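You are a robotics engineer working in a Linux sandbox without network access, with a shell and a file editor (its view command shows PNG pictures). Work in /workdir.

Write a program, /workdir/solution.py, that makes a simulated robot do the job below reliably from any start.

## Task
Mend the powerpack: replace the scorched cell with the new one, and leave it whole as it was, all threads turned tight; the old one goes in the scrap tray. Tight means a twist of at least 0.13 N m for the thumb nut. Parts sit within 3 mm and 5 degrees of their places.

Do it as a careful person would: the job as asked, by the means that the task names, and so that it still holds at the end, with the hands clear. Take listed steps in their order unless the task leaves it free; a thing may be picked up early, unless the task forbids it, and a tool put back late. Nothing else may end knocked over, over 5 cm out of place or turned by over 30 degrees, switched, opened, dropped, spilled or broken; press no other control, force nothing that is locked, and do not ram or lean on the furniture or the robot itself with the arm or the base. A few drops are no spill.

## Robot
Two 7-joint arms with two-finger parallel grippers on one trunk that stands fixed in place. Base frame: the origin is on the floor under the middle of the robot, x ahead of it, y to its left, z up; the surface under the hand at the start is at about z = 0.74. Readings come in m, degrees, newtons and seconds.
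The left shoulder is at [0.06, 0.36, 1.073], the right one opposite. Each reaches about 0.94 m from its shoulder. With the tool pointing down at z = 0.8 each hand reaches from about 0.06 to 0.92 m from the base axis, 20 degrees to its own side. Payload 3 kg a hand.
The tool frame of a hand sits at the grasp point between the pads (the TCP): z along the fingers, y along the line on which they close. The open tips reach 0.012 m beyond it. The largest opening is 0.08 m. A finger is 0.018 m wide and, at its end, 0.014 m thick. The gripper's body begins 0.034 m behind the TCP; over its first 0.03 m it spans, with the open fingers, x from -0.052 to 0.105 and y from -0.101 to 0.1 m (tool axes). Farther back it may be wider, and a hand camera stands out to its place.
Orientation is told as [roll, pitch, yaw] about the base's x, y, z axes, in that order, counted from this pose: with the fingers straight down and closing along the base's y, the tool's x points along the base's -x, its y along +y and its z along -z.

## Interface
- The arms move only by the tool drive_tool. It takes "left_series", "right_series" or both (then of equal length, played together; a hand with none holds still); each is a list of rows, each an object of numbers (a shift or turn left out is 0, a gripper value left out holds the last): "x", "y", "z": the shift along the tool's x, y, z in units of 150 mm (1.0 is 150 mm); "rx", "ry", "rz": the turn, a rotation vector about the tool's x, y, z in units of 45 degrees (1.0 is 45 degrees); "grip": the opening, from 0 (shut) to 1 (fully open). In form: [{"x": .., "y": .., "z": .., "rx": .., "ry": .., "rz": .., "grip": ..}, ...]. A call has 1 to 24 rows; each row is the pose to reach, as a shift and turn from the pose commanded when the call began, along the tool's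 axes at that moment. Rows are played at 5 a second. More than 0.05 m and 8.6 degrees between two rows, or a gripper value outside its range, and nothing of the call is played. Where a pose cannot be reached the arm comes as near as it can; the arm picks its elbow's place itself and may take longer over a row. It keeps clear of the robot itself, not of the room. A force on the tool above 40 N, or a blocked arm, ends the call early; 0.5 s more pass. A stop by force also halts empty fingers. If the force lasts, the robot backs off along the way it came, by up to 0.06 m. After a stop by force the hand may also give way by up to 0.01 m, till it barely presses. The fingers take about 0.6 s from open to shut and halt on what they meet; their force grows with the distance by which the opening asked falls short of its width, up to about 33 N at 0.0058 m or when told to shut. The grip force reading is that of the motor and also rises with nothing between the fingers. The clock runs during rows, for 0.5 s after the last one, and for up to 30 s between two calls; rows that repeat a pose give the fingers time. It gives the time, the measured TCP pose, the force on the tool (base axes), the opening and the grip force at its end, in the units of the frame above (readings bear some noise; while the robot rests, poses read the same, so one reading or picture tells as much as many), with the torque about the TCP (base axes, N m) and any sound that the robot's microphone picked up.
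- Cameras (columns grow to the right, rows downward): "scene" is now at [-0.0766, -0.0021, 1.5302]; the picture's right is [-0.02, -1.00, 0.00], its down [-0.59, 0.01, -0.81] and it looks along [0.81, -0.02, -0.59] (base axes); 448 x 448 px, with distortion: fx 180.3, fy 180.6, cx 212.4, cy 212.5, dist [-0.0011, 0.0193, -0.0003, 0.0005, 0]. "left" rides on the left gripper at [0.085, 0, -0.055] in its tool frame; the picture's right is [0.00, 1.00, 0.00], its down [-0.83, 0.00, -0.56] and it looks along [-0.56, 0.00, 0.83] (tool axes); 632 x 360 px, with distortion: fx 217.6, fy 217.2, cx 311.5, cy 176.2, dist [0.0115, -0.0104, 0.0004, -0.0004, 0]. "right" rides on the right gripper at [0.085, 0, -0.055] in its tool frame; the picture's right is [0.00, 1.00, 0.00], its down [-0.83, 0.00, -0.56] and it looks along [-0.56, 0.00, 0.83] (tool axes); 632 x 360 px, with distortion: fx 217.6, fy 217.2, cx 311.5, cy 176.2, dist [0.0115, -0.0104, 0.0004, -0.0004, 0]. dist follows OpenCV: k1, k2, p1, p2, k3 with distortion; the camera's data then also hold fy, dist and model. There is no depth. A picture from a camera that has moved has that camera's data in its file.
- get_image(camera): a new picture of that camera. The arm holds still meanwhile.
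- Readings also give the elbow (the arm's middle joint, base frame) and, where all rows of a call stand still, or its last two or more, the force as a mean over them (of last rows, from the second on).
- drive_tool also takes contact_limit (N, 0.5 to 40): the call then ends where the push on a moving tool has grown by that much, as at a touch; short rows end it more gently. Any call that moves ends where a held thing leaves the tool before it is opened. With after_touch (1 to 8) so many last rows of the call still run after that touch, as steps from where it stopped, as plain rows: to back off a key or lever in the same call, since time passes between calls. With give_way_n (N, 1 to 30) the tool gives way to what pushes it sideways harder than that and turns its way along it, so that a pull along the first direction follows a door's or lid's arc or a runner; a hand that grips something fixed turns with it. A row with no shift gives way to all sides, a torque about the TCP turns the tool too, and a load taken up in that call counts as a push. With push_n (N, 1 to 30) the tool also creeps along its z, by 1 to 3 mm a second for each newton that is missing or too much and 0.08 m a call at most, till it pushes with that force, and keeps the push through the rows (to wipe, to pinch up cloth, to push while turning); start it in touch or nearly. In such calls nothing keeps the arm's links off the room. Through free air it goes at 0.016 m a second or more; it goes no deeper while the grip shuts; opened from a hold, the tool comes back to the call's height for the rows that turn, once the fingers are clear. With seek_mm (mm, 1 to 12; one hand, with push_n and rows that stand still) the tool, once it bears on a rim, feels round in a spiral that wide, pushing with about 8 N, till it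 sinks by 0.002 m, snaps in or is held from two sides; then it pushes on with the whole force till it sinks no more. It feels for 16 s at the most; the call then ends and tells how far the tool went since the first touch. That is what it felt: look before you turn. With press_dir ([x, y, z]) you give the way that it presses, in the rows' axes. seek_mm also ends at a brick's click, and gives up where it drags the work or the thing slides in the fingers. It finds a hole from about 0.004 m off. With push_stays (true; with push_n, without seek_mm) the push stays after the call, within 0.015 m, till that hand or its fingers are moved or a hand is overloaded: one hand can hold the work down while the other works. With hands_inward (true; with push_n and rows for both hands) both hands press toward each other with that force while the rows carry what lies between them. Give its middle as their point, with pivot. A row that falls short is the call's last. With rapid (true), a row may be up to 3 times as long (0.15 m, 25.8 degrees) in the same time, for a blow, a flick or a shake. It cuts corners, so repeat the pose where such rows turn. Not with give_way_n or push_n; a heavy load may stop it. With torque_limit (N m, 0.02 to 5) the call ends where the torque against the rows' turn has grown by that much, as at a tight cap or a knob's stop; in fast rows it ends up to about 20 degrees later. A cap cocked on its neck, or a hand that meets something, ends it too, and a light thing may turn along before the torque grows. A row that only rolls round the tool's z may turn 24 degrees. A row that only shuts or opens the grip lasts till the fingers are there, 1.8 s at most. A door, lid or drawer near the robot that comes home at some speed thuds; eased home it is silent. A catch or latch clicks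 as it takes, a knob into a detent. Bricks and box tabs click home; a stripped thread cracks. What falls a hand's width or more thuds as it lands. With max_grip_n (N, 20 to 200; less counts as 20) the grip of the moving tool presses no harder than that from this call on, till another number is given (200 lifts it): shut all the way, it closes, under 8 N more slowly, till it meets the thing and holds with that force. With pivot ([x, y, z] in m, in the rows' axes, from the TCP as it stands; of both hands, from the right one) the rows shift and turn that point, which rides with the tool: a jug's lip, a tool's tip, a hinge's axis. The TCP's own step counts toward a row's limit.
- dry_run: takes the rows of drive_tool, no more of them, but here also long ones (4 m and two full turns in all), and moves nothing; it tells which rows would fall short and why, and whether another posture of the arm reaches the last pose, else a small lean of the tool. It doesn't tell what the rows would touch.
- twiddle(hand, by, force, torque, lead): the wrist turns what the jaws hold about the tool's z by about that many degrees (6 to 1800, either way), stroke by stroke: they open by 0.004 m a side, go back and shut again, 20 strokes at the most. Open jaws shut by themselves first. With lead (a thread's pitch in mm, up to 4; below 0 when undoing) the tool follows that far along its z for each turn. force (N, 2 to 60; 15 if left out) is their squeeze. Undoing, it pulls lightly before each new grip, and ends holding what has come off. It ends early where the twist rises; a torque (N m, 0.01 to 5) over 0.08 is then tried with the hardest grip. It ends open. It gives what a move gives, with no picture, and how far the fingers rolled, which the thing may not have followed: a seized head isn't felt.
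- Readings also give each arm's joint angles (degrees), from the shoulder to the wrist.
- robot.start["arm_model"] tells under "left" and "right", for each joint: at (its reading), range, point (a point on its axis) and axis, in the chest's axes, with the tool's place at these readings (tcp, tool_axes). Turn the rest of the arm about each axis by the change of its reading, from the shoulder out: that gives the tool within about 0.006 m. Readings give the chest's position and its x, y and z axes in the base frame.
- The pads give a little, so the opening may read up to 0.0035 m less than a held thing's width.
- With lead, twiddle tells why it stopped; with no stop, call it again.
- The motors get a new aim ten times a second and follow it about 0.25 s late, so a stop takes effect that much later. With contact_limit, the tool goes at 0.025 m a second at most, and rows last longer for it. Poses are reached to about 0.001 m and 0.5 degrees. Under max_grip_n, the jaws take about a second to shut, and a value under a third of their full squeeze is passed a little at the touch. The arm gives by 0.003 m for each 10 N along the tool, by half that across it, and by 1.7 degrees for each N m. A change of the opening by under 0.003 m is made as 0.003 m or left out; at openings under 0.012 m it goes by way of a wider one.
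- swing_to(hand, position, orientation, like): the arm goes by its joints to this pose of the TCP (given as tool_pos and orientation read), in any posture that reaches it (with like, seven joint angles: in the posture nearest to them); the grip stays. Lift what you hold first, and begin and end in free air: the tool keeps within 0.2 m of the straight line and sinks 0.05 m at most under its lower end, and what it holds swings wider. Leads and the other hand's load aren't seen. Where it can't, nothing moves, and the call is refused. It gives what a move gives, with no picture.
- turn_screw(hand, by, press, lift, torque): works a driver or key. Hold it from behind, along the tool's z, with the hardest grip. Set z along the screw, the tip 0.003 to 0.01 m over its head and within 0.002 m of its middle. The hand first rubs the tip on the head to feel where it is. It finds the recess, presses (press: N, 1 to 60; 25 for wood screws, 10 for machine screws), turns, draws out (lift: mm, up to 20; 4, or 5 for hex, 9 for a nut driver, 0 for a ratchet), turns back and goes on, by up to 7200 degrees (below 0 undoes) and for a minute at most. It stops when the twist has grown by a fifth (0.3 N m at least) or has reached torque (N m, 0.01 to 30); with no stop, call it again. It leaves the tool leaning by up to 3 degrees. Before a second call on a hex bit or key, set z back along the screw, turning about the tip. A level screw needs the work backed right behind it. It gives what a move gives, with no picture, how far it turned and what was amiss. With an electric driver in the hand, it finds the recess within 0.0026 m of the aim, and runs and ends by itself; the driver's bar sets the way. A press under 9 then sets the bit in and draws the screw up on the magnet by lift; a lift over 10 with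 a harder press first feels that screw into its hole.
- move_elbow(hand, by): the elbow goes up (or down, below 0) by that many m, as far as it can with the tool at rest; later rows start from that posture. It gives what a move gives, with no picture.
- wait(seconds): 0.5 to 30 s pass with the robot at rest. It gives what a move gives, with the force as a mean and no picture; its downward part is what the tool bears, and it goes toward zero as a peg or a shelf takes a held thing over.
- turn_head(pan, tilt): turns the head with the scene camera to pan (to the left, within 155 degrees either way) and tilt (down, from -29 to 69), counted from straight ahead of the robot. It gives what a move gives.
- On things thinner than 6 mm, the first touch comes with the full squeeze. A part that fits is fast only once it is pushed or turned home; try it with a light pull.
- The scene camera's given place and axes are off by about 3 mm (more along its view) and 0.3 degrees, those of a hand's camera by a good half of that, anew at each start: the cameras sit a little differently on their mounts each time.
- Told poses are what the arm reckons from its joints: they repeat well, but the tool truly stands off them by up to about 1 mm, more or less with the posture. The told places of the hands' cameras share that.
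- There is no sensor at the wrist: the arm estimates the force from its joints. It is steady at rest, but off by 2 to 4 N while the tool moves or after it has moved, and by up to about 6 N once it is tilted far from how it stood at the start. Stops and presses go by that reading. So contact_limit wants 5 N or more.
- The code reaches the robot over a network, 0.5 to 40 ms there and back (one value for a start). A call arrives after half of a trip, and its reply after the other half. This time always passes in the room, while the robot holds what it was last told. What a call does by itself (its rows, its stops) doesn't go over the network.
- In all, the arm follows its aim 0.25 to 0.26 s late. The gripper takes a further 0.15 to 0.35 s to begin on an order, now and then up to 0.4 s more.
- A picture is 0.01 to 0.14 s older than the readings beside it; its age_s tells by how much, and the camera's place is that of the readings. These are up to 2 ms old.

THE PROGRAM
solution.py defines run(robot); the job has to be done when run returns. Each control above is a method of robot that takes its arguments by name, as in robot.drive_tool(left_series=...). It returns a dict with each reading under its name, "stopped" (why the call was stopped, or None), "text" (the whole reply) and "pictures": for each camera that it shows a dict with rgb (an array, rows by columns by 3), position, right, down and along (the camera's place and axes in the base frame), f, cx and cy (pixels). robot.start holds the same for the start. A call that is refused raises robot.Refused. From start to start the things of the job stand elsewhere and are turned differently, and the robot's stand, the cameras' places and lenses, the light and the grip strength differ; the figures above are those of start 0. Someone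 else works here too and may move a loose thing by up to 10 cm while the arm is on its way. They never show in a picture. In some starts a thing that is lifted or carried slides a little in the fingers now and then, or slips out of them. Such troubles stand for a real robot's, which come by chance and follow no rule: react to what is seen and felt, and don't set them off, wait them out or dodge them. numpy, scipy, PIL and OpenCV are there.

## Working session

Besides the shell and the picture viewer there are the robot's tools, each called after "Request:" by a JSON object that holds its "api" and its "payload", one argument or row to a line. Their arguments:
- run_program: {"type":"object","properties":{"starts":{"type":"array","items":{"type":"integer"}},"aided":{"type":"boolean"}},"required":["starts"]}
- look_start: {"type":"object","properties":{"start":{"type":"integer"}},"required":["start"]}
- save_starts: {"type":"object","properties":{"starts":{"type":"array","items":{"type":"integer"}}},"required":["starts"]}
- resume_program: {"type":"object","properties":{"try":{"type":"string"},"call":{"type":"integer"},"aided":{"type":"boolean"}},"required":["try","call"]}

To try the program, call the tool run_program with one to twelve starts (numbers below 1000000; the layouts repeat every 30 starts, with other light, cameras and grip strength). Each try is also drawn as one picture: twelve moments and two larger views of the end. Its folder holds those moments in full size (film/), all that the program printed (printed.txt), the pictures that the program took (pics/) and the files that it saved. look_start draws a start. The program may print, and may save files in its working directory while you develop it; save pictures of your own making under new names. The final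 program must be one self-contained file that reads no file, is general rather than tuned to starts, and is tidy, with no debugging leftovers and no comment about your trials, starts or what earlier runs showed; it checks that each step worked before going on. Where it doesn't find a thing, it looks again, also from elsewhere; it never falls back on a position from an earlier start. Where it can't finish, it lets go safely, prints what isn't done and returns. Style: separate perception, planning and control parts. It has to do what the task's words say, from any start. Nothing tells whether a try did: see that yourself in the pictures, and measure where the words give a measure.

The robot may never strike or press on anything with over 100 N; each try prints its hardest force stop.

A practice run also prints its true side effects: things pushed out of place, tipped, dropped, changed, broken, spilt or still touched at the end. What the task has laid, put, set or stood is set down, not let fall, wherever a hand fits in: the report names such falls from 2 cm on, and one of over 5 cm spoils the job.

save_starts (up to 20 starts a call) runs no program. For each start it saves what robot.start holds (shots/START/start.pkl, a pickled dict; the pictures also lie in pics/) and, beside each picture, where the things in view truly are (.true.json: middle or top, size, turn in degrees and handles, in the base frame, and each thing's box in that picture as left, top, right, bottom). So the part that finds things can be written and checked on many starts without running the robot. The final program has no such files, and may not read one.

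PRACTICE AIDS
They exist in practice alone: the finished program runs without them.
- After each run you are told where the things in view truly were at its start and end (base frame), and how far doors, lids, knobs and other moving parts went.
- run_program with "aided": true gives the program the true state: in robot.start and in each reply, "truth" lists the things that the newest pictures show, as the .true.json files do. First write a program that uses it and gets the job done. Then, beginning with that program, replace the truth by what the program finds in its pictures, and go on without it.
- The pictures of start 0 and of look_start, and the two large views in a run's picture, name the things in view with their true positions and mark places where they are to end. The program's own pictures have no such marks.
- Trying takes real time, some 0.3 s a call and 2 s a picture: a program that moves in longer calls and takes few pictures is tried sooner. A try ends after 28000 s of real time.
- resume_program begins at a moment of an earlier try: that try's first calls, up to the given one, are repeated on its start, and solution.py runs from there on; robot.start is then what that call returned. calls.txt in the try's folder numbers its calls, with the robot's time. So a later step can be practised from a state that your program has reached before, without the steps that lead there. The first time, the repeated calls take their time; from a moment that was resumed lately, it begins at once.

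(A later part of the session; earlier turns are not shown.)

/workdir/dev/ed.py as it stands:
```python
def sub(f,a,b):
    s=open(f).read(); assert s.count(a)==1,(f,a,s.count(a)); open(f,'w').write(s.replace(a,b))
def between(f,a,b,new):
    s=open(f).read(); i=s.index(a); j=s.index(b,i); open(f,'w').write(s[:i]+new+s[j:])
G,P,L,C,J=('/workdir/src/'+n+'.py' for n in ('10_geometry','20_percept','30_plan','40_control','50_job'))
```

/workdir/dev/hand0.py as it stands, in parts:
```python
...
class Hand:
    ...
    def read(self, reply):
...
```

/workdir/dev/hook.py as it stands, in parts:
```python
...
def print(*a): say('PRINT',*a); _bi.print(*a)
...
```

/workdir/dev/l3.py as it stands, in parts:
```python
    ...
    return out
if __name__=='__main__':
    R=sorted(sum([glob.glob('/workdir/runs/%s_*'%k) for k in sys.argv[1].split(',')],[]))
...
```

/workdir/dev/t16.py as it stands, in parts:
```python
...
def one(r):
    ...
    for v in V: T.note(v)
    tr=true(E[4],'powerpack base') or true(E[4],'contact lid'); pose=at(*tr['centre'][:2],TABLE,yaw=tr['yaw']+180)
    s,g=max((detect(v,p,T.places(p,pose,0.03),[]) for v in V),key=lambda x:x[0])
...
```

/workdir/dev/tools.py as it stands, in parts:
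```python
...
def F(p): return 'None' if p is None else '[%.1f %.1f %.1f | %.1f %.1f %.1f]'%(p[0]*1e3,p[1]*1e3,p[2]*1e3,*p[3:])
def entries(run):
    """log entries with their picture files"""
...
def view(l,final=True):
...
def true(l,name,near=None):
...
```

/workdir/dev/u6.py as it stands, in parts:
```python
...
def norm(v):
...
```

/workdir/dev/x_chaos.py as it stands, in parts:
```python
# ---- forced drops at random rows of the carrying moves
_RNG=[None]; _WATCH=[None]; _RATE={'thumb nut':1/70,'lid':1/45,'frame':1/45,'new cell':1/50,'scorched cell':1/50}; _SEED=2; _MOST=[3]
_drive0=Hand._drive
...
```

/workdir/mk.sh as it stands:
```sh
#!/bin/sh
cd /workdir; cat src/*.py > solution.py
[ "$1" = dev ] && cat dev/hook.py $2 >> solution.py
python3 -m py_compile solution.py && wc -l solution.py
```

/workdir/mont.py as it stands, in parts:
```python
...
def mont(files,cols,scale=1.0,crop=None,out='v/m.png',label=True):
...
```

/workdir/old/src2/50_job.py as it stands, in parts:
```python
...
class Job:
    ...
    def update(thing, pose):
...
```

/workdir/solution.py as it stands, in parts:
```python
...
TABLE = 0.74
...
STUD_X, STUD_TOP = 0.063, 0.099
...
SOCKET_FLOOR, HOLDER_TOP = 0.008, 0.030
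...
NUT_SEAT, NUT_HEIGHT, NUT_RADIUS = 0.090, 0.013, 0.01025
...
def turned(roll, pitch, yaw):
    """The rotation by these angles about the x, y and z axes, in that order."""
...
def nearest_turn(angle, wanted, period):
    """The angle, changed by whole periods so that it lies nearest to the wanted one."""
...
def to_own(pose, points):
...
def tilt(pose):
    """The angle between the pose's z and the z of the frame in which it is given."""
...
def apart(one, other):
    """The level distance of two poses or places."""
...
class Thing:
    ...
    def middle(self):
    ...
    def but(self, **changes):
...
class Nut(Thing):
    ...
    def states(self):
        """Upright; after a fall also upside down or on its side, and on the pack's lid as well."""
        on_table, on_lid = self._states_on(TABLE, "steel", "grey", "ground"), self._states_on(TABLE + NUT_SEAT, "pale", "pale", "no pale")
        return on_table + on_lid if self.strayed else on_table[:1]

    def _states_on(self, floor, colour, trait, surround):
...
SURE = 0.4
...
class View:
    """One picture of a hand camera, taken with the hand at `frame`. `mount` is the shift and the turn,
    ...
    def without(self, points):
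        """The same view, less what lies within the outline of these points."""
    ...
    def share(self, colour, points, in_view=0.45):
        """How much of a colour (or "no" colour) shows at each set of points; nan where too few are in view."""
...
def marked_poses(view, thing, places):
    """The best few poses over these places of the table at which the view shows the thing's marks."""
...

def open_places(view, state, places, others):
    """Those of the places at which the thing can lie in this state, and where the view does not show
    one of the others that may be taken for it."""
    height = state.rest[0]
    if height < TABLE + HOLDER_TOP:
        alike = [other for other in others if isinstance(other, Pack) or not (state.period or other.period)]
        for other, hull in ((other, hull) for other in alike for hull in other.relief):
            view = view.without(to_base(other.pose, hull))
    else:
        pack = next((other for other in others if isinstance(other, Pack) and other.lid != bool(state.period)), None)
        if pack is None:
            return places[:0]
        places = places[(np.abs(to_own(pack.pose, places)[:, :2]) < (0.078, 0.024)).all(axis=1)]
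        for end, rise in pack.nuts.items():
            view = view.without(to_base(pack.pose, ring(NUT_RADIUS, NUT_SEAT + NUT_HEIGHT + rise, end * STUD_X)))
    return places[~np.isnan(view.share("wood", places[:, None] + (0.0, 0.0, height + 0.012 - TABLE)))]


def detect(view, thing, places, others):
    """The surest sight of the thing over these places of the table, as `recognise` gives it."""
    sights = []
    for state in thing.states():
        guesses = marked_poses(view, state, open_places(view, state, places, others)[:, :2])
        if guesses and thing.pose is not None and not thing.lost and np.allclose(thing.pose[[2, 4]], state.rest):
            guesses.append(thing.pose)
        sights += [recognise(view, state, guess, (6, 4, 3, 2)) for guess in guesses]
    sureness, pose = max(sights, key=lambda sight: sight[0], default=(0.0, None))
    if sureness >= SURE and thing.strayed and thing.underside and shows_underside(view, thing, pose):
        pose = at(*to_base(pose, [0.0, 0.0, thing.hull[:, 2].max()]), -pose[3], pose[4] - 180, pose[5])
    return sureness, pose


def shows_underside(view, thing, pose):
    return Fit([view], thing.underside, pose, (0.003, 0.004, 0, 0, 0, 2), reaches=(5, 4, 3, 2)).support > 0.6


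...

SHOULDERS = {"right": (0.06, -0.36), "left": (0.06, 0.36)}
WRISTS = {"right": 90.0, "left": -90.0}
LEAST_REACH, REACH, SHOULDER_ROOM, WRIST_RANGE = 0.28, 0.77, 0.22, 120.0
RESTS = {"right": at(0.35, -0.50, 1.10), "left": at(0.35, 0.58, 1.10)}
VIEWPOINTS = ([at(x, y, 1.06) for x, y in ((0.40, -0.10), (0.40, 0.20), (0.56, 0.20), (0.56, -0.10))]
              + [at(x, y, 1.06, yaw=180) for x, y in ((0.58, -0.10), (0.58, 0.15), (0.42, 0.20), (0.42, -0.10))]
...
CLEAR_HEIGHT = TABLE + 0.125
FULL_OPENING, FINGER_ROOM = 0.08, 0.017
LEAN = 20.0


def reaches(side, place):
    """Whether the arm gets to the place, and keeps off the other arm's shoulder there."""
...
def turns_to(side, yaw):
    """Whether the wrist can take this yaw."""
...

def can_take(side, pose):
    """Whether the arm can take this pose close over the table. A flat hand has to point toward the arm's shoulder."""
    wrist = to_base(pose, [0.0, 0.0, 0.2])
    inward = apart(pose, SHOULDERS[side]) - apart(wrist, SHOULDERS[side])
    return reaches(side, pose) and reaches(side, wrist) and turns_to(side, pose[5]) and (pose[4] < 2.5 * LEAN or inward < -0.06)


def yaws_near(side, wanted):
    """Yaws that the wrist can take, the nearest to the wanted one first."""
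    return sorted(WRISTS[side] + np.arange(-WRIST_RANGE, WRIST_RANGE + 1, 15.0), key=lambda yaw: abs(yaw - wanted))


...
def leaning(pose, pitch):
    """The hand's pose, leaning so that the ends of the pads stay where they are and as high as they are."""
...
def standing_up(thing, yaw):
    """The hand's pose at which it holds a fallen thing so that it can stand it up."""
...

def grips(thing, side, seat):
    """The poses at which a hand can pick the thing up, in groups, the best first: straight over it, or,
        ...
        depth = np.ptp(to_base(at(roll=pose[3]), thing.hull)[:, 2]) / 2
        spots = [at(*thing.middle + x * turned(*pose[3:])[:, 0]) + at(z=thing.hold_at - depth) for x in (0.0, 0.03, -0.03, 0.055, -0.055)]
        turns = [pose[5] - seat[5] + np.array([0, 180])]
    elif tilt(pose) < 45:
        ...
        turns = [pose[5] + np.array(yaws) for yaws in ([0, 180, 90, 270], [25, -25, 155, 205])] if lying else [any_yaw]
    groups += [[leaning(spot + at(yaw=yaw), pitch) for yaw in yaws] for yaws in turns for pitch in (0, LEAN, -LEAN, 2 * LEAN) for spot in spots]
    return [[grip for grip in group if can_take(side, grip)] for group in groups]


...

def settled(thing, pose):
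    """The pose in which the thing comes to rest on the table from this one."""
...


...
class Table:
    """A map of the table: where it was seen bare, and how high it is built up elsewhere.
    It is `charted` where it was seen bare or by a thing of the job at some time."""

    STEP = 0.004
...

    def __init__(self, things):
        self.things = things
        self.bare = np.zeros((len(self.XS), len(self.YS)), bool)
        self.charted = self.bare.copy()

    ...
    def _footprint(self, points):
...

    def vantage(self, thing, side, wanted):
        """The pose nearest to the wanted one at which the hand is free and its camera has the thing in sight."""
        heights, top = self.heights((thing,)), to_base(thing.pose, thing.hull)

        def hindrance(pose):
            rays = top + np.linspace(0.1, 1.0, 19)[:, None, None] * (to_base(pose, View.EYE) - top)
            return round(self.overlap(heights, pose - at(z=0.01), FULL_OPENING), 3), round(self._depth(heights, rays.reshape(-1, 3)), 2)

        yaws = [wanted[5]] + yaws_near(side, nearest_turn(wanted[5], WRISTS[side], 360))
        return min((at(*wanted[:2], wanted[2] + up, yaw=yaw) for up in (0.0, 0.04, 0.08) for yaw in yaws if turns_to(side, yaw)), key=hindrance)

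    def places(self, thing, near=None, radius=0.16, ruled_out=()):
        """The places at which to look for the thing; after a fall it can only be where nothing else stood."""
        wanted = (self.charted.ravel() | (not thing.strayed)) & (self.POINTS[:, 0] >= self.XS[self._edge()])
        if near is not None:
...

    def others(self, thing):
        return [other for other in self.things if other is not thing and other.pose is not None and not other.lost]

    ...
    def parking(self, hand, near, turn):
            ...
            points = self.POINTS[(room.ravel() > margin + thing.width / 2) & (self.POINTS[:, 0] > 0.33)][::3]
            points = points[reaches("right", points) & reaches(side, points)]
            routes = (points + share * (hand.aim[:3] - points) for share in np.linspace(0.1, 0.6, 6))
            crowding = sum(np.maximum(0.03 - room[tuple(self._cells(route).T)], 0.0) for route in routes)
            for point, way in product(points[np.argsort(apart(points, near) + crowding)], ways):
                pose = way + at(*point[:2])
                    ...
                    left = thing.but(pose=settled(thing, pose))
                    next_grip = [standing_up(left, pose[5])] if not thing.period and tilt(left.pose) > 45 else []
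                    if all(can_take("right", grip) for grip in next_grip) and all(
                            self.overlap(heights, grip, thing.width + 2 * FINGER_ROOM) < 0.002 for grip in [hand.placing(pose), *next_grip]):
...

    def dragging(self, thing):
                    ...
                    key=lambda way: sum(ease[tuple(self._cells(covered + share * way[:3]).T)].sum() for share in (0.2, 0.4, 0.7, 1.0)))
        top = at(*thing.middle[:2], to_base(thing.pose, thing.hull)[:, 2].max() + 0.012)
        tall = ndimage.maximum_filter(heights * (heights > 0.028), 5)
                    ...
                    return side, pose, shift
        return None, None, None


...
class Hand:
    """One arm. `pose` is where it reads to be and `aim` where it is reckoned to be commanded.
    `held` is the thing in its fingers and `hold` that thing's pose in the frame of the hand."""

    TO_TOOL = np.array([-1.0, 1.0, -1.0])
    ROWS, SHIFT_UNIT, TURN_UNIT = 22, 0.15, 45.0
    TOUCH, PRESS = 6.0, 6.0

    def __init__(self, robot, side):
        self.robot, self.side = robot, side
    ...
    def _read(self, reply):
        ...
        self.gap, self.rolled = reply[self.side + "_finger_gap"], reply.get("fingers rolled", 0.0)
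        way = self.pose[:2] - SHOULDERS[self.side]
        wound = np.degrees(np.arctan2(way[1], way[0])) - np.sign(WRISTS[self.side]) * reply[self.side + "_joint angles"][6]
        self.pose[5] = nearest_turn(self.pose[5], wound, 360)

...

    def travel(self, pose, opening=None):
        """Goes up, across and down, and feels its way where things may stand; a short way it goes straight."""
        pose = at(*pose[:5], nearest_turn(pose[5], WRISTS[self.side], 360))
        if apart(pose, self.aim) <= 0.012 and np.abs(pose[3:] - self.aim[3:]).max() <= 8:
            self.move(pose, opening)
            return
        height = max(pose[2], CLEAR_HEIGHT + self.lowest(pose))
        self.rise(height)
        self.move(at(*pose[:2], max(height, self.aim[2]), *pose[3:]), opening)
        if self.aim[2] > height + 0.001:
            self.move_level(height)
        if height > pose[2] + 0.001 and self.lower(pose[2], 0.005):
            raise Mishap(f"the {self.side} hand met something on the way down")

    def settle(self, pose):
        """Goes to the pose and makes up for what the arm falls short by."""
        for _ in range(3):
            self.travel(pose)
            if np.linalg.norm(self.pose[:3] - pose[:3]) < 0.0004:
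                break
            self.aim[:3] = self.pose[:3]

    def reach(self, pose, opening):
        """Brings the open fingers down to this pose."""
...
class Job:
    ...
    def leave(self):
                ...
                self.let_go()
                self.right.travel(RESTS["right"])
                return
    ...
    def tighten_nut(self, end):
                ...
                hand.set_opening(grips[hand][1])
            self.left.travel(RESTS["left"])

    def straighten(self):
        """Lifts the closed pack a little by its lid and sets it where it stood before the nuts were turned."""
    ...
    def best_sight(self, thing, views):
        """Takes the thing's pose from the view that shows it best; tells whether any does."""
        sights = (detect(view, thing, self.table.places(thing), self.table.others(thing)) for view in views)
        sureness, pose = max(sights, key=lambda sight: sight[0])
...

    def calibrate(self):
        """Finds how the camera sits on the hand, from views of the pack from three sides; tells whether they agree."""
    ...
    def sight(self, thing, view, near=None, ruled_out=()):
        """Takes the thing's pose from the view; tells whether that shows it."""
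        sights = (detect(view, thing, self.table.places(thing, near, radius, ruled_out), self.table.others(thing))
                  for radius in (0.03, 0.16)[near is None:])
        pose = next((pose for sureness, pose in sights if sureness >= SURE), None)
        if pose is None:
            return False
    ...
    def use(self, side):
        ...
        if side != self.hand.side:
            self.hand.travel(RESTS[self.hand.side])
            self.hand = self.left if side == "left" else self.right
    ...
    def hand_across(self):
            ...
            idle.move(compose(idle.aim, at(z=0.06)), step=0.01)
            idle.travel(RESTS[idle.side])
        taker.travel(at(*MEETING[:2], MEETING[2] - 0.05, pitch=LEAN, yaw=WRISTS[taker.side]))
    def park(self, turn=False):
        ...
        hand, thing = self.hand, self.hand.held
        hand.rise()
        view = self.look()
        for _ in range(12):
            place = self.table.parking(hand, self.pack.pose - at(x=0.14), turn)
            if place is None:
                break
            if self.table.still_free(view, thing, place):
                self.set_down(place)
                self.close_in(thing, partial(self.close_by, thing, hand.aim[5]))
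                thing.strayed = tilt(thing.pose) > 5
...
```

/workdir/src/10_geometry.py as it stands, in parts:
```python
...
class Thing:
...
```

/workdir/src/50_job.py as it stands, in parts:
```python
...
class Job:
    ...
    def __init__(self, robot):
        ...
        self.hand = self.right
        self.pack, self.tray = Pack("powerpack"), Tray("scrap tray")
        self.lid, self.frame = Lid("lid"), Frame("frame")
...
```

View /workdir/v/a.png

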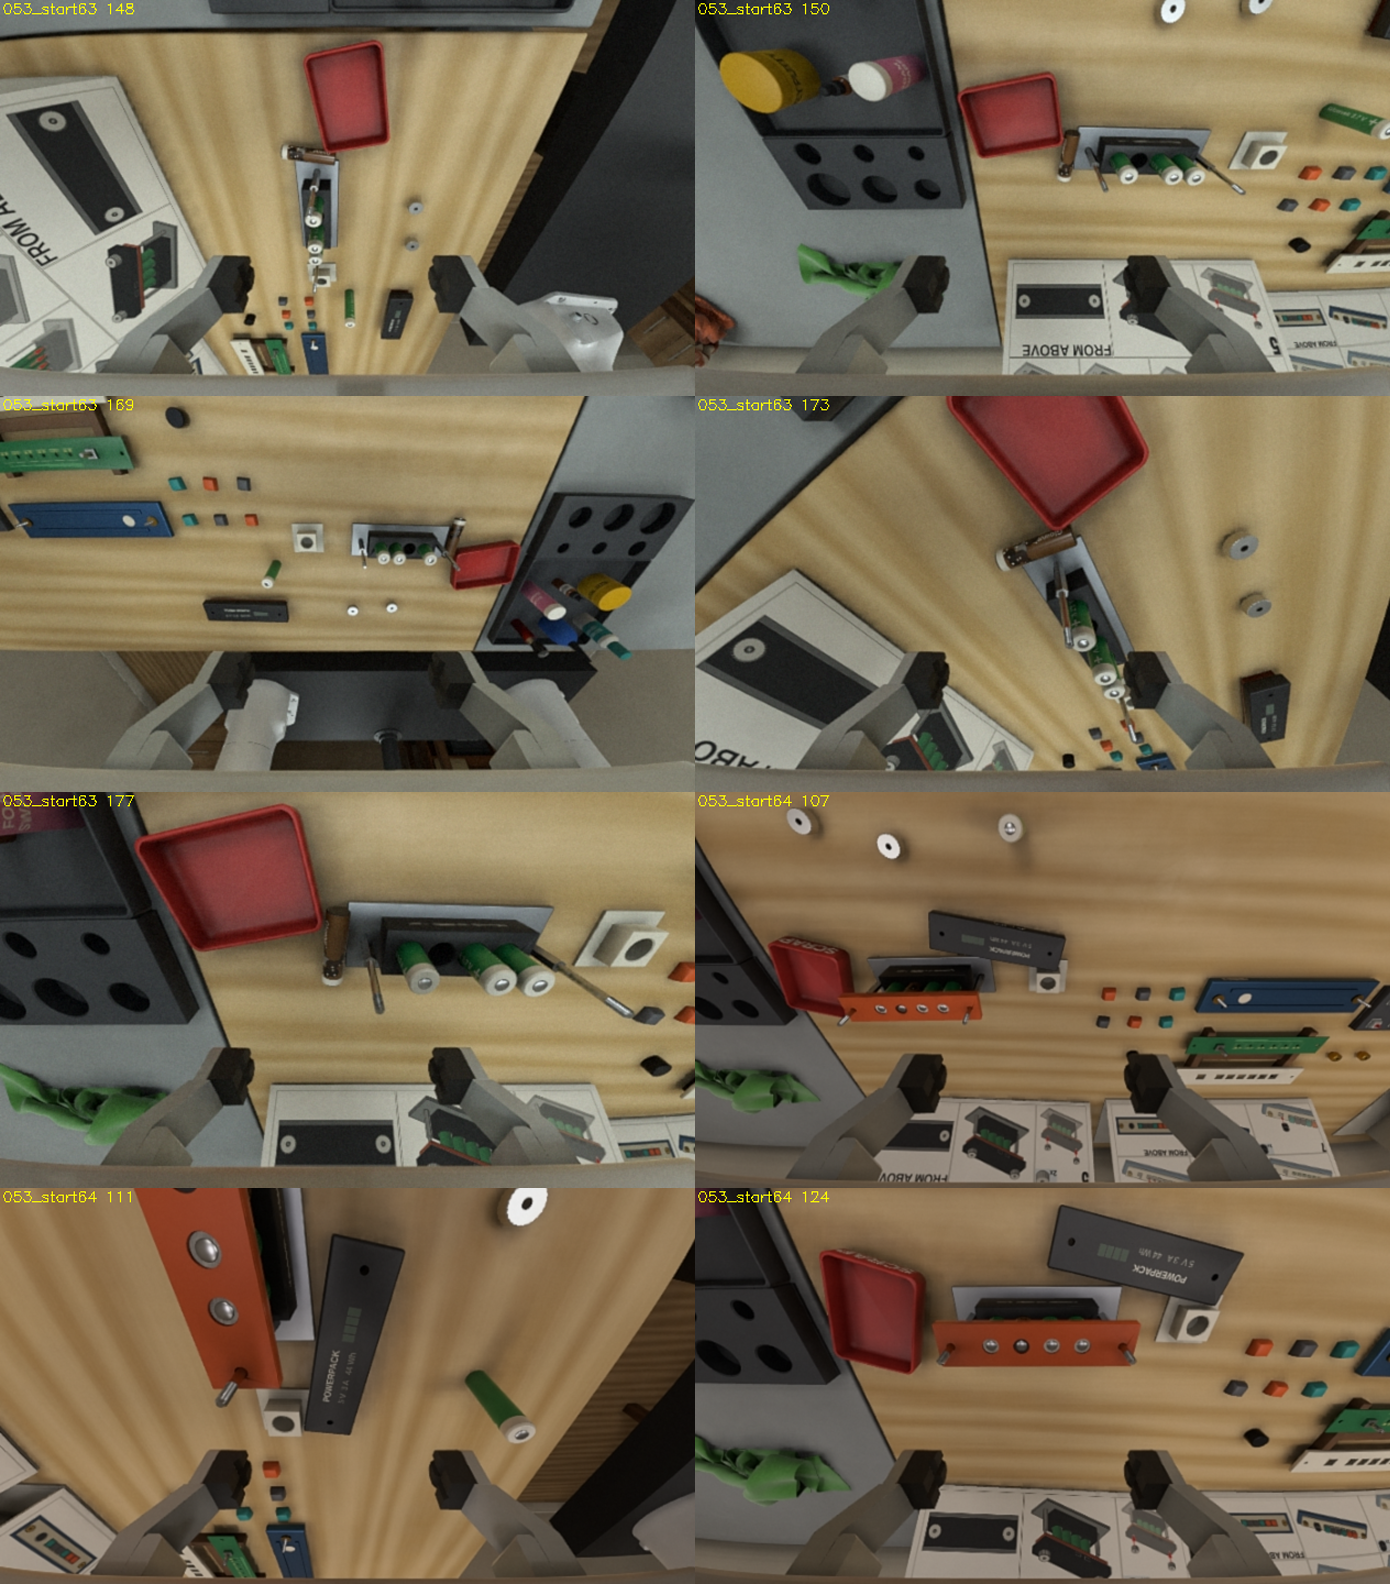

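```bash
cd /workdir; cat > dev/z1.py <<'E'
from tools import *
E=entries('053_start79'); by={l['n']:l for l in E}
ims=[]
for n,p in ((111,at(.5959,.3806,.7502,0,-90,6.6)),(117,at(.5917,.2768,.7502,0,-90,-1.6)),(760,at(.5752,.2748,.7502,0,-90,179.8)),(767,at(.5744,.2732,.7502,0,-90,180.9)),(622,at(.5529,.1368,.8402,0,-90,21.5)),(625,at(.5195,.1322,.753,0,-180,0))):
    v=view(by[n]); im=v.rgb[:,:,::-1].copy()
    N=Nut('n'); N.strayed=True
    st=min(N.states(),key=lambda s:abs(s.rest[0]-p[2])+abs(s.rest[1]-p[4]))
    print(n,recognise(v,st,p,(3,2))[0])
    c=v.project(to_base(p,[0,0,0.008])); cv2.circle(im,tuple(np.int32(c).tolist()),16,(0,255,255),1)
    ims.append(im)
mont(ims,2,1.1,out='/workdir/v/a.png')
E
cd dev; python3 z1.py
```

```text
111 0.22475766890355187
117 0.40244289682357676
760 0.0
767 0.4285338136381952
622 0.4530020755986975
625 0.9132651086952084
```

View /workdir/v/a.png

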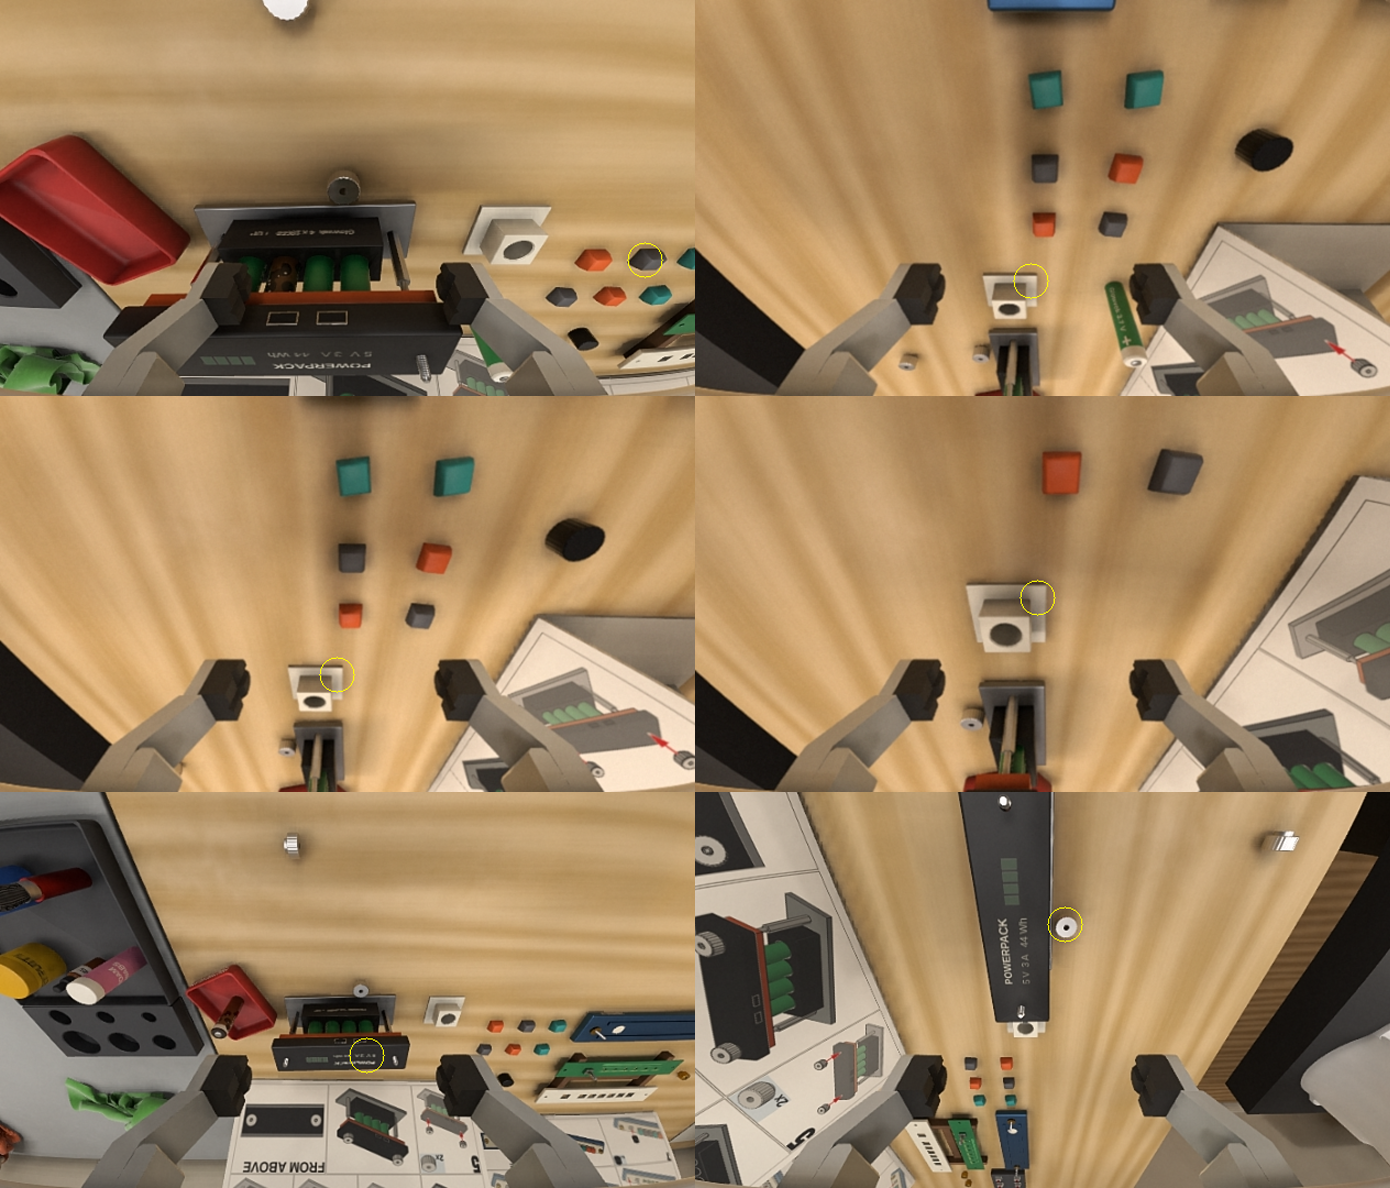

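```bash
cd /workdir; cp -r src old/src12; cat > dev/z2.py <<'E'
from ed import *
# geometry
sub(G,'''        """Upright; after a fall also upside down or on its side, and on the pack's lid as well."""
        on_table, on_lid = self._states_on(TABLE, "steel", "grey", "ground"), self._states_on(TABLE + NUT_SEAT, "pale", "pale", "no pale")
        return on_table + on_lid if self.strayed else on_table[:1]
''','''        """Upright; after a fall also upside down or on its side, or flat on the pack's lid."""
        on_table, on_lid = self._states_on(TABLE, "steel", "grey", "ground"), self._states_on(TABLE + NUT_SEAT, "pale", "pale", "no pale")
        return on_table + on_lid[:2] if self.strayed else on_table[:1]
''')
# perception
between(P,'def open_places','def shows_underside','''def open_places(view, state, places, others):
    """Those of the places at which the thing can lie in this state, and where the view does not show
    one of the others that may be taken for it."""
    height = state.rest[0]
    if height < TABLE + HOLDER_TOP:
        alike = [other for other in others if isinstance(other, Pack) or not (state.period or other.period)]
        for other, hull in ((other, hull) for other in alike for hull in other.relief):
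            if not isinstance(state, Cell) or hull[:, 2].max() > SOCKET_FLOOR:
                view = view.without(to_base(other.pose, hull))
    else:
        pack = next((other for other in others if isinstance(other, Pack) and other.lid != bool(state.period)), None)
        if pack is None:
            return places[:0]
        places = places[(np.abs(to_own(pack.pose, places)[:, :2]) < (0.078, 0.024)).all(axis=1)]
    return places[~np.isnan(view.share("wood", places[:, None] + (0.0, 0.0, height + 0.012 - TABLE)))]


def detect(view, thing, places, others):
    """The sure sights of the thing over these places of the table, as `recognise` gives them, the surest first."""
    sights = []
    for state in thing.states():
        guesses = marked_poses(view, state, open_places(view, state, places, others)[:, :2])
        if guesses and thing.pose is not None and not thing.lost and np.allclose(thing.pose[[2, 4]], state.rest):
            guesses.append(thing.pose)
        sights += [recognise(view, state, guess, (6, 4, 3, 2)) for guess in guesses]
    for sureness, pose in sorted(sights, key=lambda sight: -sight[0]):
        if sureness < SURE:
            return
        if thing.strayed and thing.underside and shows_underside(view, thing, pose):
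            pose = at(*to_base(pose, [0.0, 0.0, thing.hull[:, 2].max()]), -pose[3], pose[4] - 180, pose[5])
        yield sureness, pose


''')
# planning
sub(L,'''SHOULDERS = {"right": (0.06, -0.36), "left": (0.06, 0.36)}
''','''SHOULDERS, SHOULDER_HEIGHT = {"right": (0.06, -0.36), "left": (0.06, 0.36)}, 1.073
''')
sub(L,'''LEAST_REACH, REACH, SHOULDER_ROOM, WRIST_RANGE = 0.28, 0.77, 0.22, 120.0
''','''LEAST_REACH, REACH, SHOULDER_ROOM, WRIST_RANGE = 0.28, 0.77, 0.22, 120.0
ARM_LENGTH, WRIST_OFFSET, HAND_LENGTH = 0.688, 0.088, 0.207
''')
between(L,'def can_take','def yaws_near','''def can_take(side, pose):
    """Whether the arm can take this pose close over the table. A flat hand has to point toward the arm's shoulder."""
    wrist, shoulder = to_base(pose, [0.0, 0.0, HAND_LENGTH]), to_own(pose, [*SHOULDERS[side], SHOULDER_HEIGHT])
    stretch = np.hypot(np.linalg.norm(shoulder[:2]) - WRIST_OFFSET, shoulder[2] - HAND_LENGTH)
    inward = apart(pose, SHOULDERS[side]) - apart(wrist, SHOULDERS[side])
    return (reaches(side, pose) and reaches(side, wrist) and stretch < ARM_LENGTH and turns_to(side, pose[5])
            and (pose[4] < 2.5 * LEAN or inward < -0.06))


''')
sub(L,'''def grips(thing, side, seat):''','''def along(thing):
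    """Places on the middle line of a thing, from its middle outward."""
    offsets = (0.0, 0.03, -0.03, 0.055, -0.055) if thing.period else (0.0,)
    return [at(*thing.middle + x * turned(*thing.pose[3:])[:, 0]) for x in offsets]


def grips(thing, side, seat):''')
sub(L,'''        spots = [at(*thing.middle + x * turned(*pose[3:])[:, 0]) + at(z=thing.hold_at - depth) for x in (0.0, 0.03, -0.03, 0.055, -0.055)]
''','''        spots = [spot + at(z=thing.hold_at - depth) for spot in along(thing)]
''')
sub(L,'''for pitch in (0, LEAN, -LEAN, 2 * LEAN) for spot in spots]''','''for pitch in LEANS for spot in spots]''')
sub(L,'''LEAN = 20.0
''','''LEAN = 20.0
LEANS = LEAN * np.array([0.0, 1.0, -1.0, 1.5, 2.0])
''')
sub(L,'''    It is `charted` where it was seen bare or by a thing of the job at some time."""''','''    It is `charted` where it was seen bare or by a thing of the job at some time.
    `shunned` are the places at which setting down has failed."""''')
sub(L,'''        self.things = things
''','''        self.things, self.shunned = things, []
''')
between(L,'    def vantage','    def places','''    def vantage(self, thing, side, wanted):
        """The pose nearest to the wanted one at which the hand is free and its camera has the thing in sight;
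        a nut must not mirror anything there."""
        heights, top = self.heights((thing,)), to_base(thing.pose, thing.hull)
        ways = np.array([(1, 1, 1), (-1, -1, 1)][:1 + isinstance(thing, Nut)])[:, None, None]

        def hindrance(pose):
            rays = top + np.linspace(0.1, 1.0, 19)[:, None, None] * (to_base(pose, View.EYE) - top) * ways
            return round(self.overlap(heights, pose - at(z=0.01), FULL_OPENING), 3), round(self._depth(heights, rays.reshape(-1, 3)), 2)

        yaws = [wanted[5]] + yaws_near(side, nearest_turn(wanted[5], WRISTS[side], 360))
        return min((at(*wanted[:2], wanted[2] + up, yaw=yaw) for up in (0.0, 0.04, 0.08) for yaw in yaws if turns_to(side, yaw)), key=hindrance)

''')
sub(L,'''    def others(self, thing):''','''    def admits(self, thing, pose):
        """Whether a fallen thing can be at this pose: on charted ground, and not where a nut is known to be."""
        fallen, others = thing.but(pose=pose), self.others(thing)
        nuts = [other.middle for other in others if isinstance(other, Nut)] + [
            to_base(other.pose, [end * STUD_X, 0.0, NUT_SEAT + NUT_HEIGHT / 2]) for other in others if isinstance(other, Pack) for end in other.nuts]
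        doubled = isinstance(thing, Nut) and any(np.linalg.norm(nut - fallen.middle) < 0.014 for nut in nuts)
        return not doubled and self.charted[self._footprint(to_base(pose, thing.hull))].mean() > 0.7

    def others(self, thing):''')
sub(L,'''            points = points[reaches("right", points) & reaches(side, points)]
''','''            points = points[reaches("right", points) & reaches(side, points)]
            for place in self.shunned:
                points = points[apart(points, place) > 0.03]
''')
sub(L,'''                    next_grip = [standing_up(left, pose[5])] if not thing.period and tilt(left.pose) > 45 else []
''','''                    next_grip = [standing_up(left, pose[5] + play) for play in (-12, 12) if not thing.period and tilt(left.pose) > 45]
''')
between(L,'        top = at(*thing.middle[:2], to_base','        return None, None, None','''        top = to_base(thing.pose, thing.hull)[:, 2].max() + 0.012
        tall = ndimage.maximum_filter(heights * (heights > 0.028), 5)
        for side, spot, pitch in product(SHOULDERS, along(thing), LEANS):
            for pose in (leaning(at(*spot[:2], top, yaw=yaw), pitch) for yaw in yaws_near(side, WRISTS[side])):
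                slipped_off = pose + at(z=TABLE + 0.012 - top)
                if can_take(side, pose) and can_take(side, pose + shift) and self.overlap(heights, pose, 0.0) < 0.002 and all(
                        self.overlap(tall, slipped_off + share * shift, 0.0) < 0.002 for share in np.linspace(0, 1, 8)):
                    return side, pose, shift
''')
# control
sub(C,'''    `held` is the thing in its fingers and `hold` that thing's pose in the frame of the hand."""
''','''    `held` is the thing in its fingers and `hold` that thing's pose in the frame of the hand.
    The arm is `wrung` if its elbow has swung far round, where it is in the other arm's way."""
''')
sub(C,'''    TOUCH, PRESS = 6.0, 6.0
''','''    TOUCH, PRESS = 6.0, 6.0
    AT_EASE = [-30.0, -25.0, 0.0, 145.0, 0.0, 60.0, -30.0]
''')
sub(C,'''        way = self.pose[:2] - SHOULDERS[self.side]
        wound = np.degrees(np.arctan2(way[1], way[0])) - np.sign(WRISTS[self.side]) * reply[self.side + "_joint angles"][6]
''','''        way, joints = self.pose[:2] - SHOULDERS[self.side], reply[self.side + "_joint angles"]
        self.wrung = abs(joints[2]) > 75
        wound = np.degrees(np.arctan2(way[1], way[0])) - np.sign(WRISTS[self.side]) * joints[6]
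''')
between(C,'    def travel','    def settle','''    def travel(self, pose, opening=None):
        """Goes up, across and down, and feels its way where things may stand; for a short way it does not go up."""
        pose = at(*pose[:5], nearest_turn(pose[5], WRISTS[self.side], 360))
        if apart(pose, self.aim) <= 0.012 and np.abs(pose[3:] - self.aim[3:]).max() <= 8:
            height = self.aim[2] if self.aim[2] > pose[2] + 0.025 else pose[2]
            self.move(at(*pose[:2], height, *pose[3:]), opening)
        else:
            height = max(pose[2], CLEAR_HEIGHT + self.lowest(pose))
            self.rise(height)
            self.move(at(*pose[:2], max(height, self.aim[2]), *pose[3:]), opening)
            if self.aim[2] > height + 0.001:
                self.move_level(height)
        if height > pose[2] + 0.001 and self.lower(pose[2], 0.005):
            raise Mishap(f"the {self.side} hand met something on the way down")

    def rest(self):
        """Goes high up and out of the way, and there brings the elbow back if need be."""
        rest = RESTS[self.side]
        self.travel(rest)
        if self.wrung:
            self._call(self.robot.swing_to, hand=self.side, position=rest[:3].tolist(), orientation=rest[3:].tolist(), like=self.AT_EASE)

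''')
# job
sub(J,'self.right.travel(RESTS["right"])','self.right.rest()')
sub(J,'''            self.left.travel(RESTS["left"])

    def straighten''','''            self.left.rest()

    def straighten''')
sub(J,'self.left.travel(RESTS["left"])','self.left.rest()')
sub(J,'self.hand.travel(RESTS[self.hand.side])','self.hand.rest()')
sub(J,'idle.travel(RESTS[idle.side])','idle.rest()')
sub(J,'''        hand.rise()
        self.use("right")
''','''        hand.rise()
        self.use("right")
        if self.right.wrung:
            self.right.rest()
''')
between(J,'        sights = (detect(view, thing, self.table.places(thing), self','    def calibrate','''        sights = chain(*(detect(view, thing, self.table.places(thing), self.table.others(thing)) for view in views))
        _, thing.pose = max(sights, key=lambda sight: sight[0], default=(0.0, None))
        return thing.pose is not None

''')
sub(J,'''        sights = (detect(view, thing, self.table.places(thing, near, radius, ruled_out), self.table.others(thing))
                  for radius in (0.03, 0.16)[near is None:])
        pose = next((pose for sureness, pose in sights if sureness >= SURE), None)
''','''        poses = (pose for radius in (0.03, 0.16)[near is None:]
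                 for _, pose in detect(view, thing, self.table.places(thing, near, radius, ruled_out), self.table.others(thing)))
        pose = next((pose for pose in poses if not thing.strayed or self.table.admits(thing, pose)), None)
''')
sub(J,'''                self.set_down(place)
                self.close_in''','''                self.table.shunned.append(place)
                self.set_down(place)
                self.table.shunned.pop()
                self.close_in''')
E
cd dev; python3 z2.py; cd ..; ./mk.sh dev; python3 -c "import ast;ast.parse(open('solution.py').read())"; grep -n "RESTS" src/*; ls dev/t1[256].py; cat dev/n6.py | head -40
```

```text
1913 solution.py
src/30_plan.py:7:RESTS = {"right": at(0.35, -0.50, 1.10), "left": at(0.35, 0.58, 1.10)}
src/40_control.py:104:        rest = RESTS[self.side]
dev/t12.py
dev/t15.py
dev/t16.py
from tools import *
import collections,pickle
from multiprocessing import Pool
def job(r):
    rows=[]
    try: E=entries(r)
    except Exception: return rows
    for l in E:
        ts=[t for t in l['truth'] or [] if t['name']=='thumb nut' and 'centre' in t and t['centre'][2]<0.7525 and (t['tilt']>5 or l['n']%16==0)]
        if not ts or l['held']: continue
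        v=view(l)
        for t in ts:
            c=np.array(t['centre']); u=v.project(c[None])[0]; d=np.linalg.norm(v.placed()[0]-c)
            if not v.sample(v.clear,u[None])[0]>0.9 or d>0.32: continue
            nut=Nut('n'); nut.strayed=True; pl=Table.POINTS[apart(Table.POINTS,c)<0.03][:,:2]; S=nut.states(); out=[]
            v.traits['m1']=0.5*(v.traits['grey']+v.traits['pale']); v.traits['m2']=v.traits['grey']+0.5*v.traits['pale']; v.traits['m3']=0.5*v.traits['grey']+v.traits['pale']
            G=marked_poses(v,S[2],pl)
            for st in S[:2]:
                out.append(max([recognise(v,st,g,(6,4,3,2))[0] for g in marked_poses(v,st,pl)],default=0))
            for tr in ('pale','grey','m1','m2','m3'):
                st=S[2].but(shape=nut_shape(trait=tr,lying=True))
                s=max([recognise(v,st,g,(6,4,3,2)) for g in G],key=lambda s:s[0],default=(0,None))
                out.append((float(s[0]),None if s[1] is None else float(apart(st.but(pose=s[1]).middle,c))*1e3,None if s[1] is None else s[1][5]%360))
            rows.append((os.path.basename(r),l['n'],t['tilt'],t['yaw'],d,out,c))
    return rows
rs=[r for r in sorted(glob.glob('/workdir/runs/0[34]*')) if os.path.exists(r+'/log.json') and '"tilt": 9' in open(r+'/log.json').read()]
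rows=sum(Pool(os.cpu_count()).map(job,rs,1),[])
pickle.dump(rows,open('/tmp/n6.pkl','wb'))
for k,(a,b) in dict(up=(0,10),side=(70,110),down=(170,181)).items():
    for near in (1,0):
        Q=[x for x in rows if a<=x[2]<b and (x[4]<0.2)==near]
        if Q: print(k,'near' if near else 'far',len(Q),'up %.2f down %.2f'%tuple(np.mean([x[5][:2] for x in Q],0)),*['| %s %.2f ok %d'%(n,np.mean([x[5][2+i][0] for x in Q]),sum(x[5][2+i][0]>max(0.4,*x[5][:2]) for x in Q)) for i,n in enumerate(('pale','grey','m1','m2','m3'))])
```

```bash
cd /workdir; cat > dev/z3.py <<'E'
from ed import *
between(L,'    def admits','    def others','''    def admits(self, thing, pose):
        """Whether the thing can be at this pose. Much looks like a fallen nut, so that has to be
        all on charted ground, and not where the other nut is."""
        if not (thing.strayed and isinstance(thing, Nut)):
            return True
        nuts = [other.middle for other in self.others(thing) if isinstance(other, Nut)]
        for pack in (other for other in self.others(thing) if isinstance(other, Pack)):
            nuts += [to_base(pack.pose, [end * STUD_X, 0.0, NUT_SEAT + NUT_HEIGHT / 2]) for end in pack.nuts]
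        alone = all(np.linalg.norm(nut - thing.but(pose=pose).middle) > 0.014 for nut in nuts)
        return alone and self.charted[self._footprint(to_base(pose, thing.hull))].mean() > 0.7

''')
sub(J,'if not thing.strayed or self.table.admits(thing, pose))','if self.table.admits(thing, pose))')
E
cd dev; python3 z3.py
cat > z4.py <<'E'
from tools import *
def replay(run,upto,state):
    pack,tray=Pack('p'),Tray('t'); T=Table([pack,tray]); E=entries(run); out={}
    for l in E:
        if l['n']>max(upto): break
        v=view(l)
        t=true(l,'powerpack base')
        if t and pack.pose is None: pack.pose=at(*t['centre'][:2],TABLE,yaw=t['yaw']+180)
        t=true(l,'scrap tray')
        if t: tray.pose=at(*t['centre'][:2],TABLE,yaw=t['yaw'])
        if l['held']:
            th={'lid':Lid,'frame':Frame,'thumb nut':Nut,'new cell':Cell,'scorched cell':ScorchedCell}[l['held']]('x'); v=v.without(to_base(np.array(l['pose']),to_base(np.array(l['hold']),th.hull)))
        T.note(v); out[l['n']]=v
    vars(pack).update(state)
    return T,out
if __name__=='__main__':
    T,V=replay('053_start76',[62],dict(nuts={1:0.0})); N=Nut('n'); N.strayed=N.lost=True
    for n in (53,57,59,62): print(76,n,[(round(s,2),F(p),T.admits(N,p)) for s,p in detect(V[n],N,T.places(N),T.others(N))][:4])
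    N.pose=at(.4696,-.0879,TABLE)
    for yaw in (90,0): print(F(T.vantage(N,'right',at(.4696,-.0879,.7465+.08,yaw=yaw))))
    T.things.append(N); print(T.grip(N,SHOULDERS,at()))
    T,V=replay('053_start79',[767],dict(nuts={})); N=Nut('n'); N.strayed=N.lost=True
    for n in (78,111,117,622,625,636,648,760,767): print(79,n,[(round(s,2),F(p),T.admits(N,p)) for s,p in detect(V[n],N,T.places(N),T.others(N))][:5])
    for p in (at(.518,.131,TABLE),at(.5187,.1315,.753,0,-180,0),at(.52,.132,TABLE)):
        N.pose=p; print(T.grip(N,SHOULDERS,at()),T.dragging(N))
    T,V=replay('053_start63',[177],dict(nuts={},lid=False,frame=False,cells={0:False,2:False,3:False})); N=ScorchedCell('n'); N.strayed=N.lost=True
    for n in (148,150,153,169,173,177): print(63,n,[(round(s,2),F(p)) for s,p in detect(V[n],N,T.places(N),T.others(N))][:3])
    N.pose=at(.5484,-.0378,.7488,0,-90,339.2); print(T.grip(N,SHOULDERS,at()),T.dragging(N))
    T,V=replay('053_start64',[113],dict(nuts={},lid=False)); N=Lid('n'); N.strayed=True; N.pose=at(.5624,.0941,TABLE,yaw=78.9); T.things.append(N)
    print(T.grip(N,SHOULDERS,at()),T.dragging(N))
E
time python3 z4.py
```

```text
76 53 [(np.float64(0.94), '[511.7 16.5 830.0 | 0.0 0.0 0.0]', False), (np.float64(0.81), '[430.7 79.9 753.0 | 0.0 -180.0 0.0]', np.True_), (np.float64(0.78), '[512.7 19.7 843.0 | 0.0 -180.0 0.0]', False), (np.float64(0.71), '[431.4 76.7 740.0 | 0.0 0.0 0.0]', np.True_)]
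76 57 []
76 59 []
76 62 [(np.float64(0.85), '[512.0 16.5 830.0 | 0.0 0.0 0.0]', False), (np.float64(0.79), '[512.1 18.4 843.0 | 0.0 -180.0 0.0]', False), (np.float64(0.51), '[413.0 59.9 753.0 | 0.0 -180.0 0.0]', np.True_), (np.float64(0.45), '[414.2 57.9 740.0 | 0.0 0.0 0.0]', np.True_)]
[469.6 -87.9 866.5 | 0.0 0.0 90.0]
[469.6 -87.9 866.5 | 0.0 0.0 90.0]
('right', array([  0.47,  -0.09,   0.76,   0.  ,  20.  , 180.  ]))
79 78 [(np.float64(1.0), '[419.6 106.8 740.0 | 0.0 0.0 0.0]', np.True_), (np.float64(1.0), '[419.0 107.5 753.0 | 0.0 -180.0 0.0]', np.True_), (np.float64(0.93), '[518.1 131.2 740.0 | 0.0 0.0 0.0]', np.True_), (np.float64(0.9), '[518.1 131.8 753.0 | 0.0 -180.0 0.0]', np.True_), (np.float64(0.46), '[545.6 234.9 753.0 | 0.0 -180.0 0.0]', np.True_)]
79 111 [(np.float64(0.43), '[807.0 447.2 750.2 | 0.0 -90.0 316.4]', np.True_), (np.float64(0.42), '[804.0 444.4 750.2 | 0.0 -90.0 316.6]', np.True_)]
79 117 [(np.float64(0.82), '[517.9 125.8 740.0 | 0.0 0.0 0.0]', np.True_), (np.float64(0.6), '[516.9 121.1 753.0 | 0.0 -180.0 0.0]', np.True_), (np.float64(0.5), '[316.3 136.9 750.2 | 0.0 -90.0 318.5]', np.True_), (np.float64(0.49), '[319.2 139.8 750.2 | 0.0 -90.0 320.6]', np.True_)]
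79 622 [(np.float64(0.71), '[519.7 132.0 740.0 | 0.0 0.0 0.0]', np.True_), (np.float64(0.41), '[350.4 53.6 750.2 | 0.0 -90.0 269.0]', np.True_)]
79 625 [(np.float64(0.91), '[519.5 132.2 753.0 | 0.0 -180.0 0.0]', np.True_), (np.float64(0.91), '[519.8 131.5 740.0 | 0.0 0.0 0.0]', np.True_), (np.float64(0.57), '[556.7 181.0 843.0 | 0.0 -180.0 0.0]', np.True_), (np.float64(0.53), '[596.5 374.5 750.2 | 0.0 -90.0 368.8]', np.True_), (np.float64(0.52), '[350.5 53.0 750.2 | 0.0 -90.0 270.5]', np.True_)]
79 636 [(np.float64(0.44), '[811.7 446.7 750.2 | 0.0 -90.0 315.5]', np.True_), (np.float64(0.44), '[808.8 443.9 750.2 | 0.0 -90.0 315.3]', np.True_), (np.float64(0.41), '[756.5 396.8 750.2 | 0.0 -90.0 312.9]', np.True_)]Traceback (most recent call last):
  File "/workdir/dev/z4.py", line 23, in <module>
    for n in (78,111,117,622,625,636,648,760,767): print(79,n,[(round(s,2),F(p),T.admits(N,p)) for s,p in detect(V[n],N,T.places(N),T.others(N))][:5])
                                                                                                                 ~^^^
KeyError: 648

real	0m24.392s
user	0m21.167s
sys	0m3.189s
```

```bash
cd /workdir/dev; cat > z5.py <<'E'
from z4 import *
ims=[]
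for n in (78,767):
    T,V=replay('053_start79',[n],dict(nuts={}))
    im=np.uint8(T.charted[::-1,::-1]*200)[:,:,None].repeat(3,2).copy(); ims.append(cv2.resize(im,None,fx=3,fy=3,interpolation=cv2.INTER_NEAREST))
N=Nut('n'); N.strayed=True
for p in (at(.5965,.3745,.7502,0,-90,8),at(.807,.447,.7502,0,-90,316),at(.5744,.2732,.7502,0,-90,180.9),at(.5917,.2768,.7502,0,-90,-1.6)): print(T.charted[T._footprint(to_base(p,N.hull))].mean())
cv2.imwrite('/workdir/v/a.png',np.vstack(ims))
E
python3 z5.py
```

```text
1.0
1.0
1.0
1.0
```

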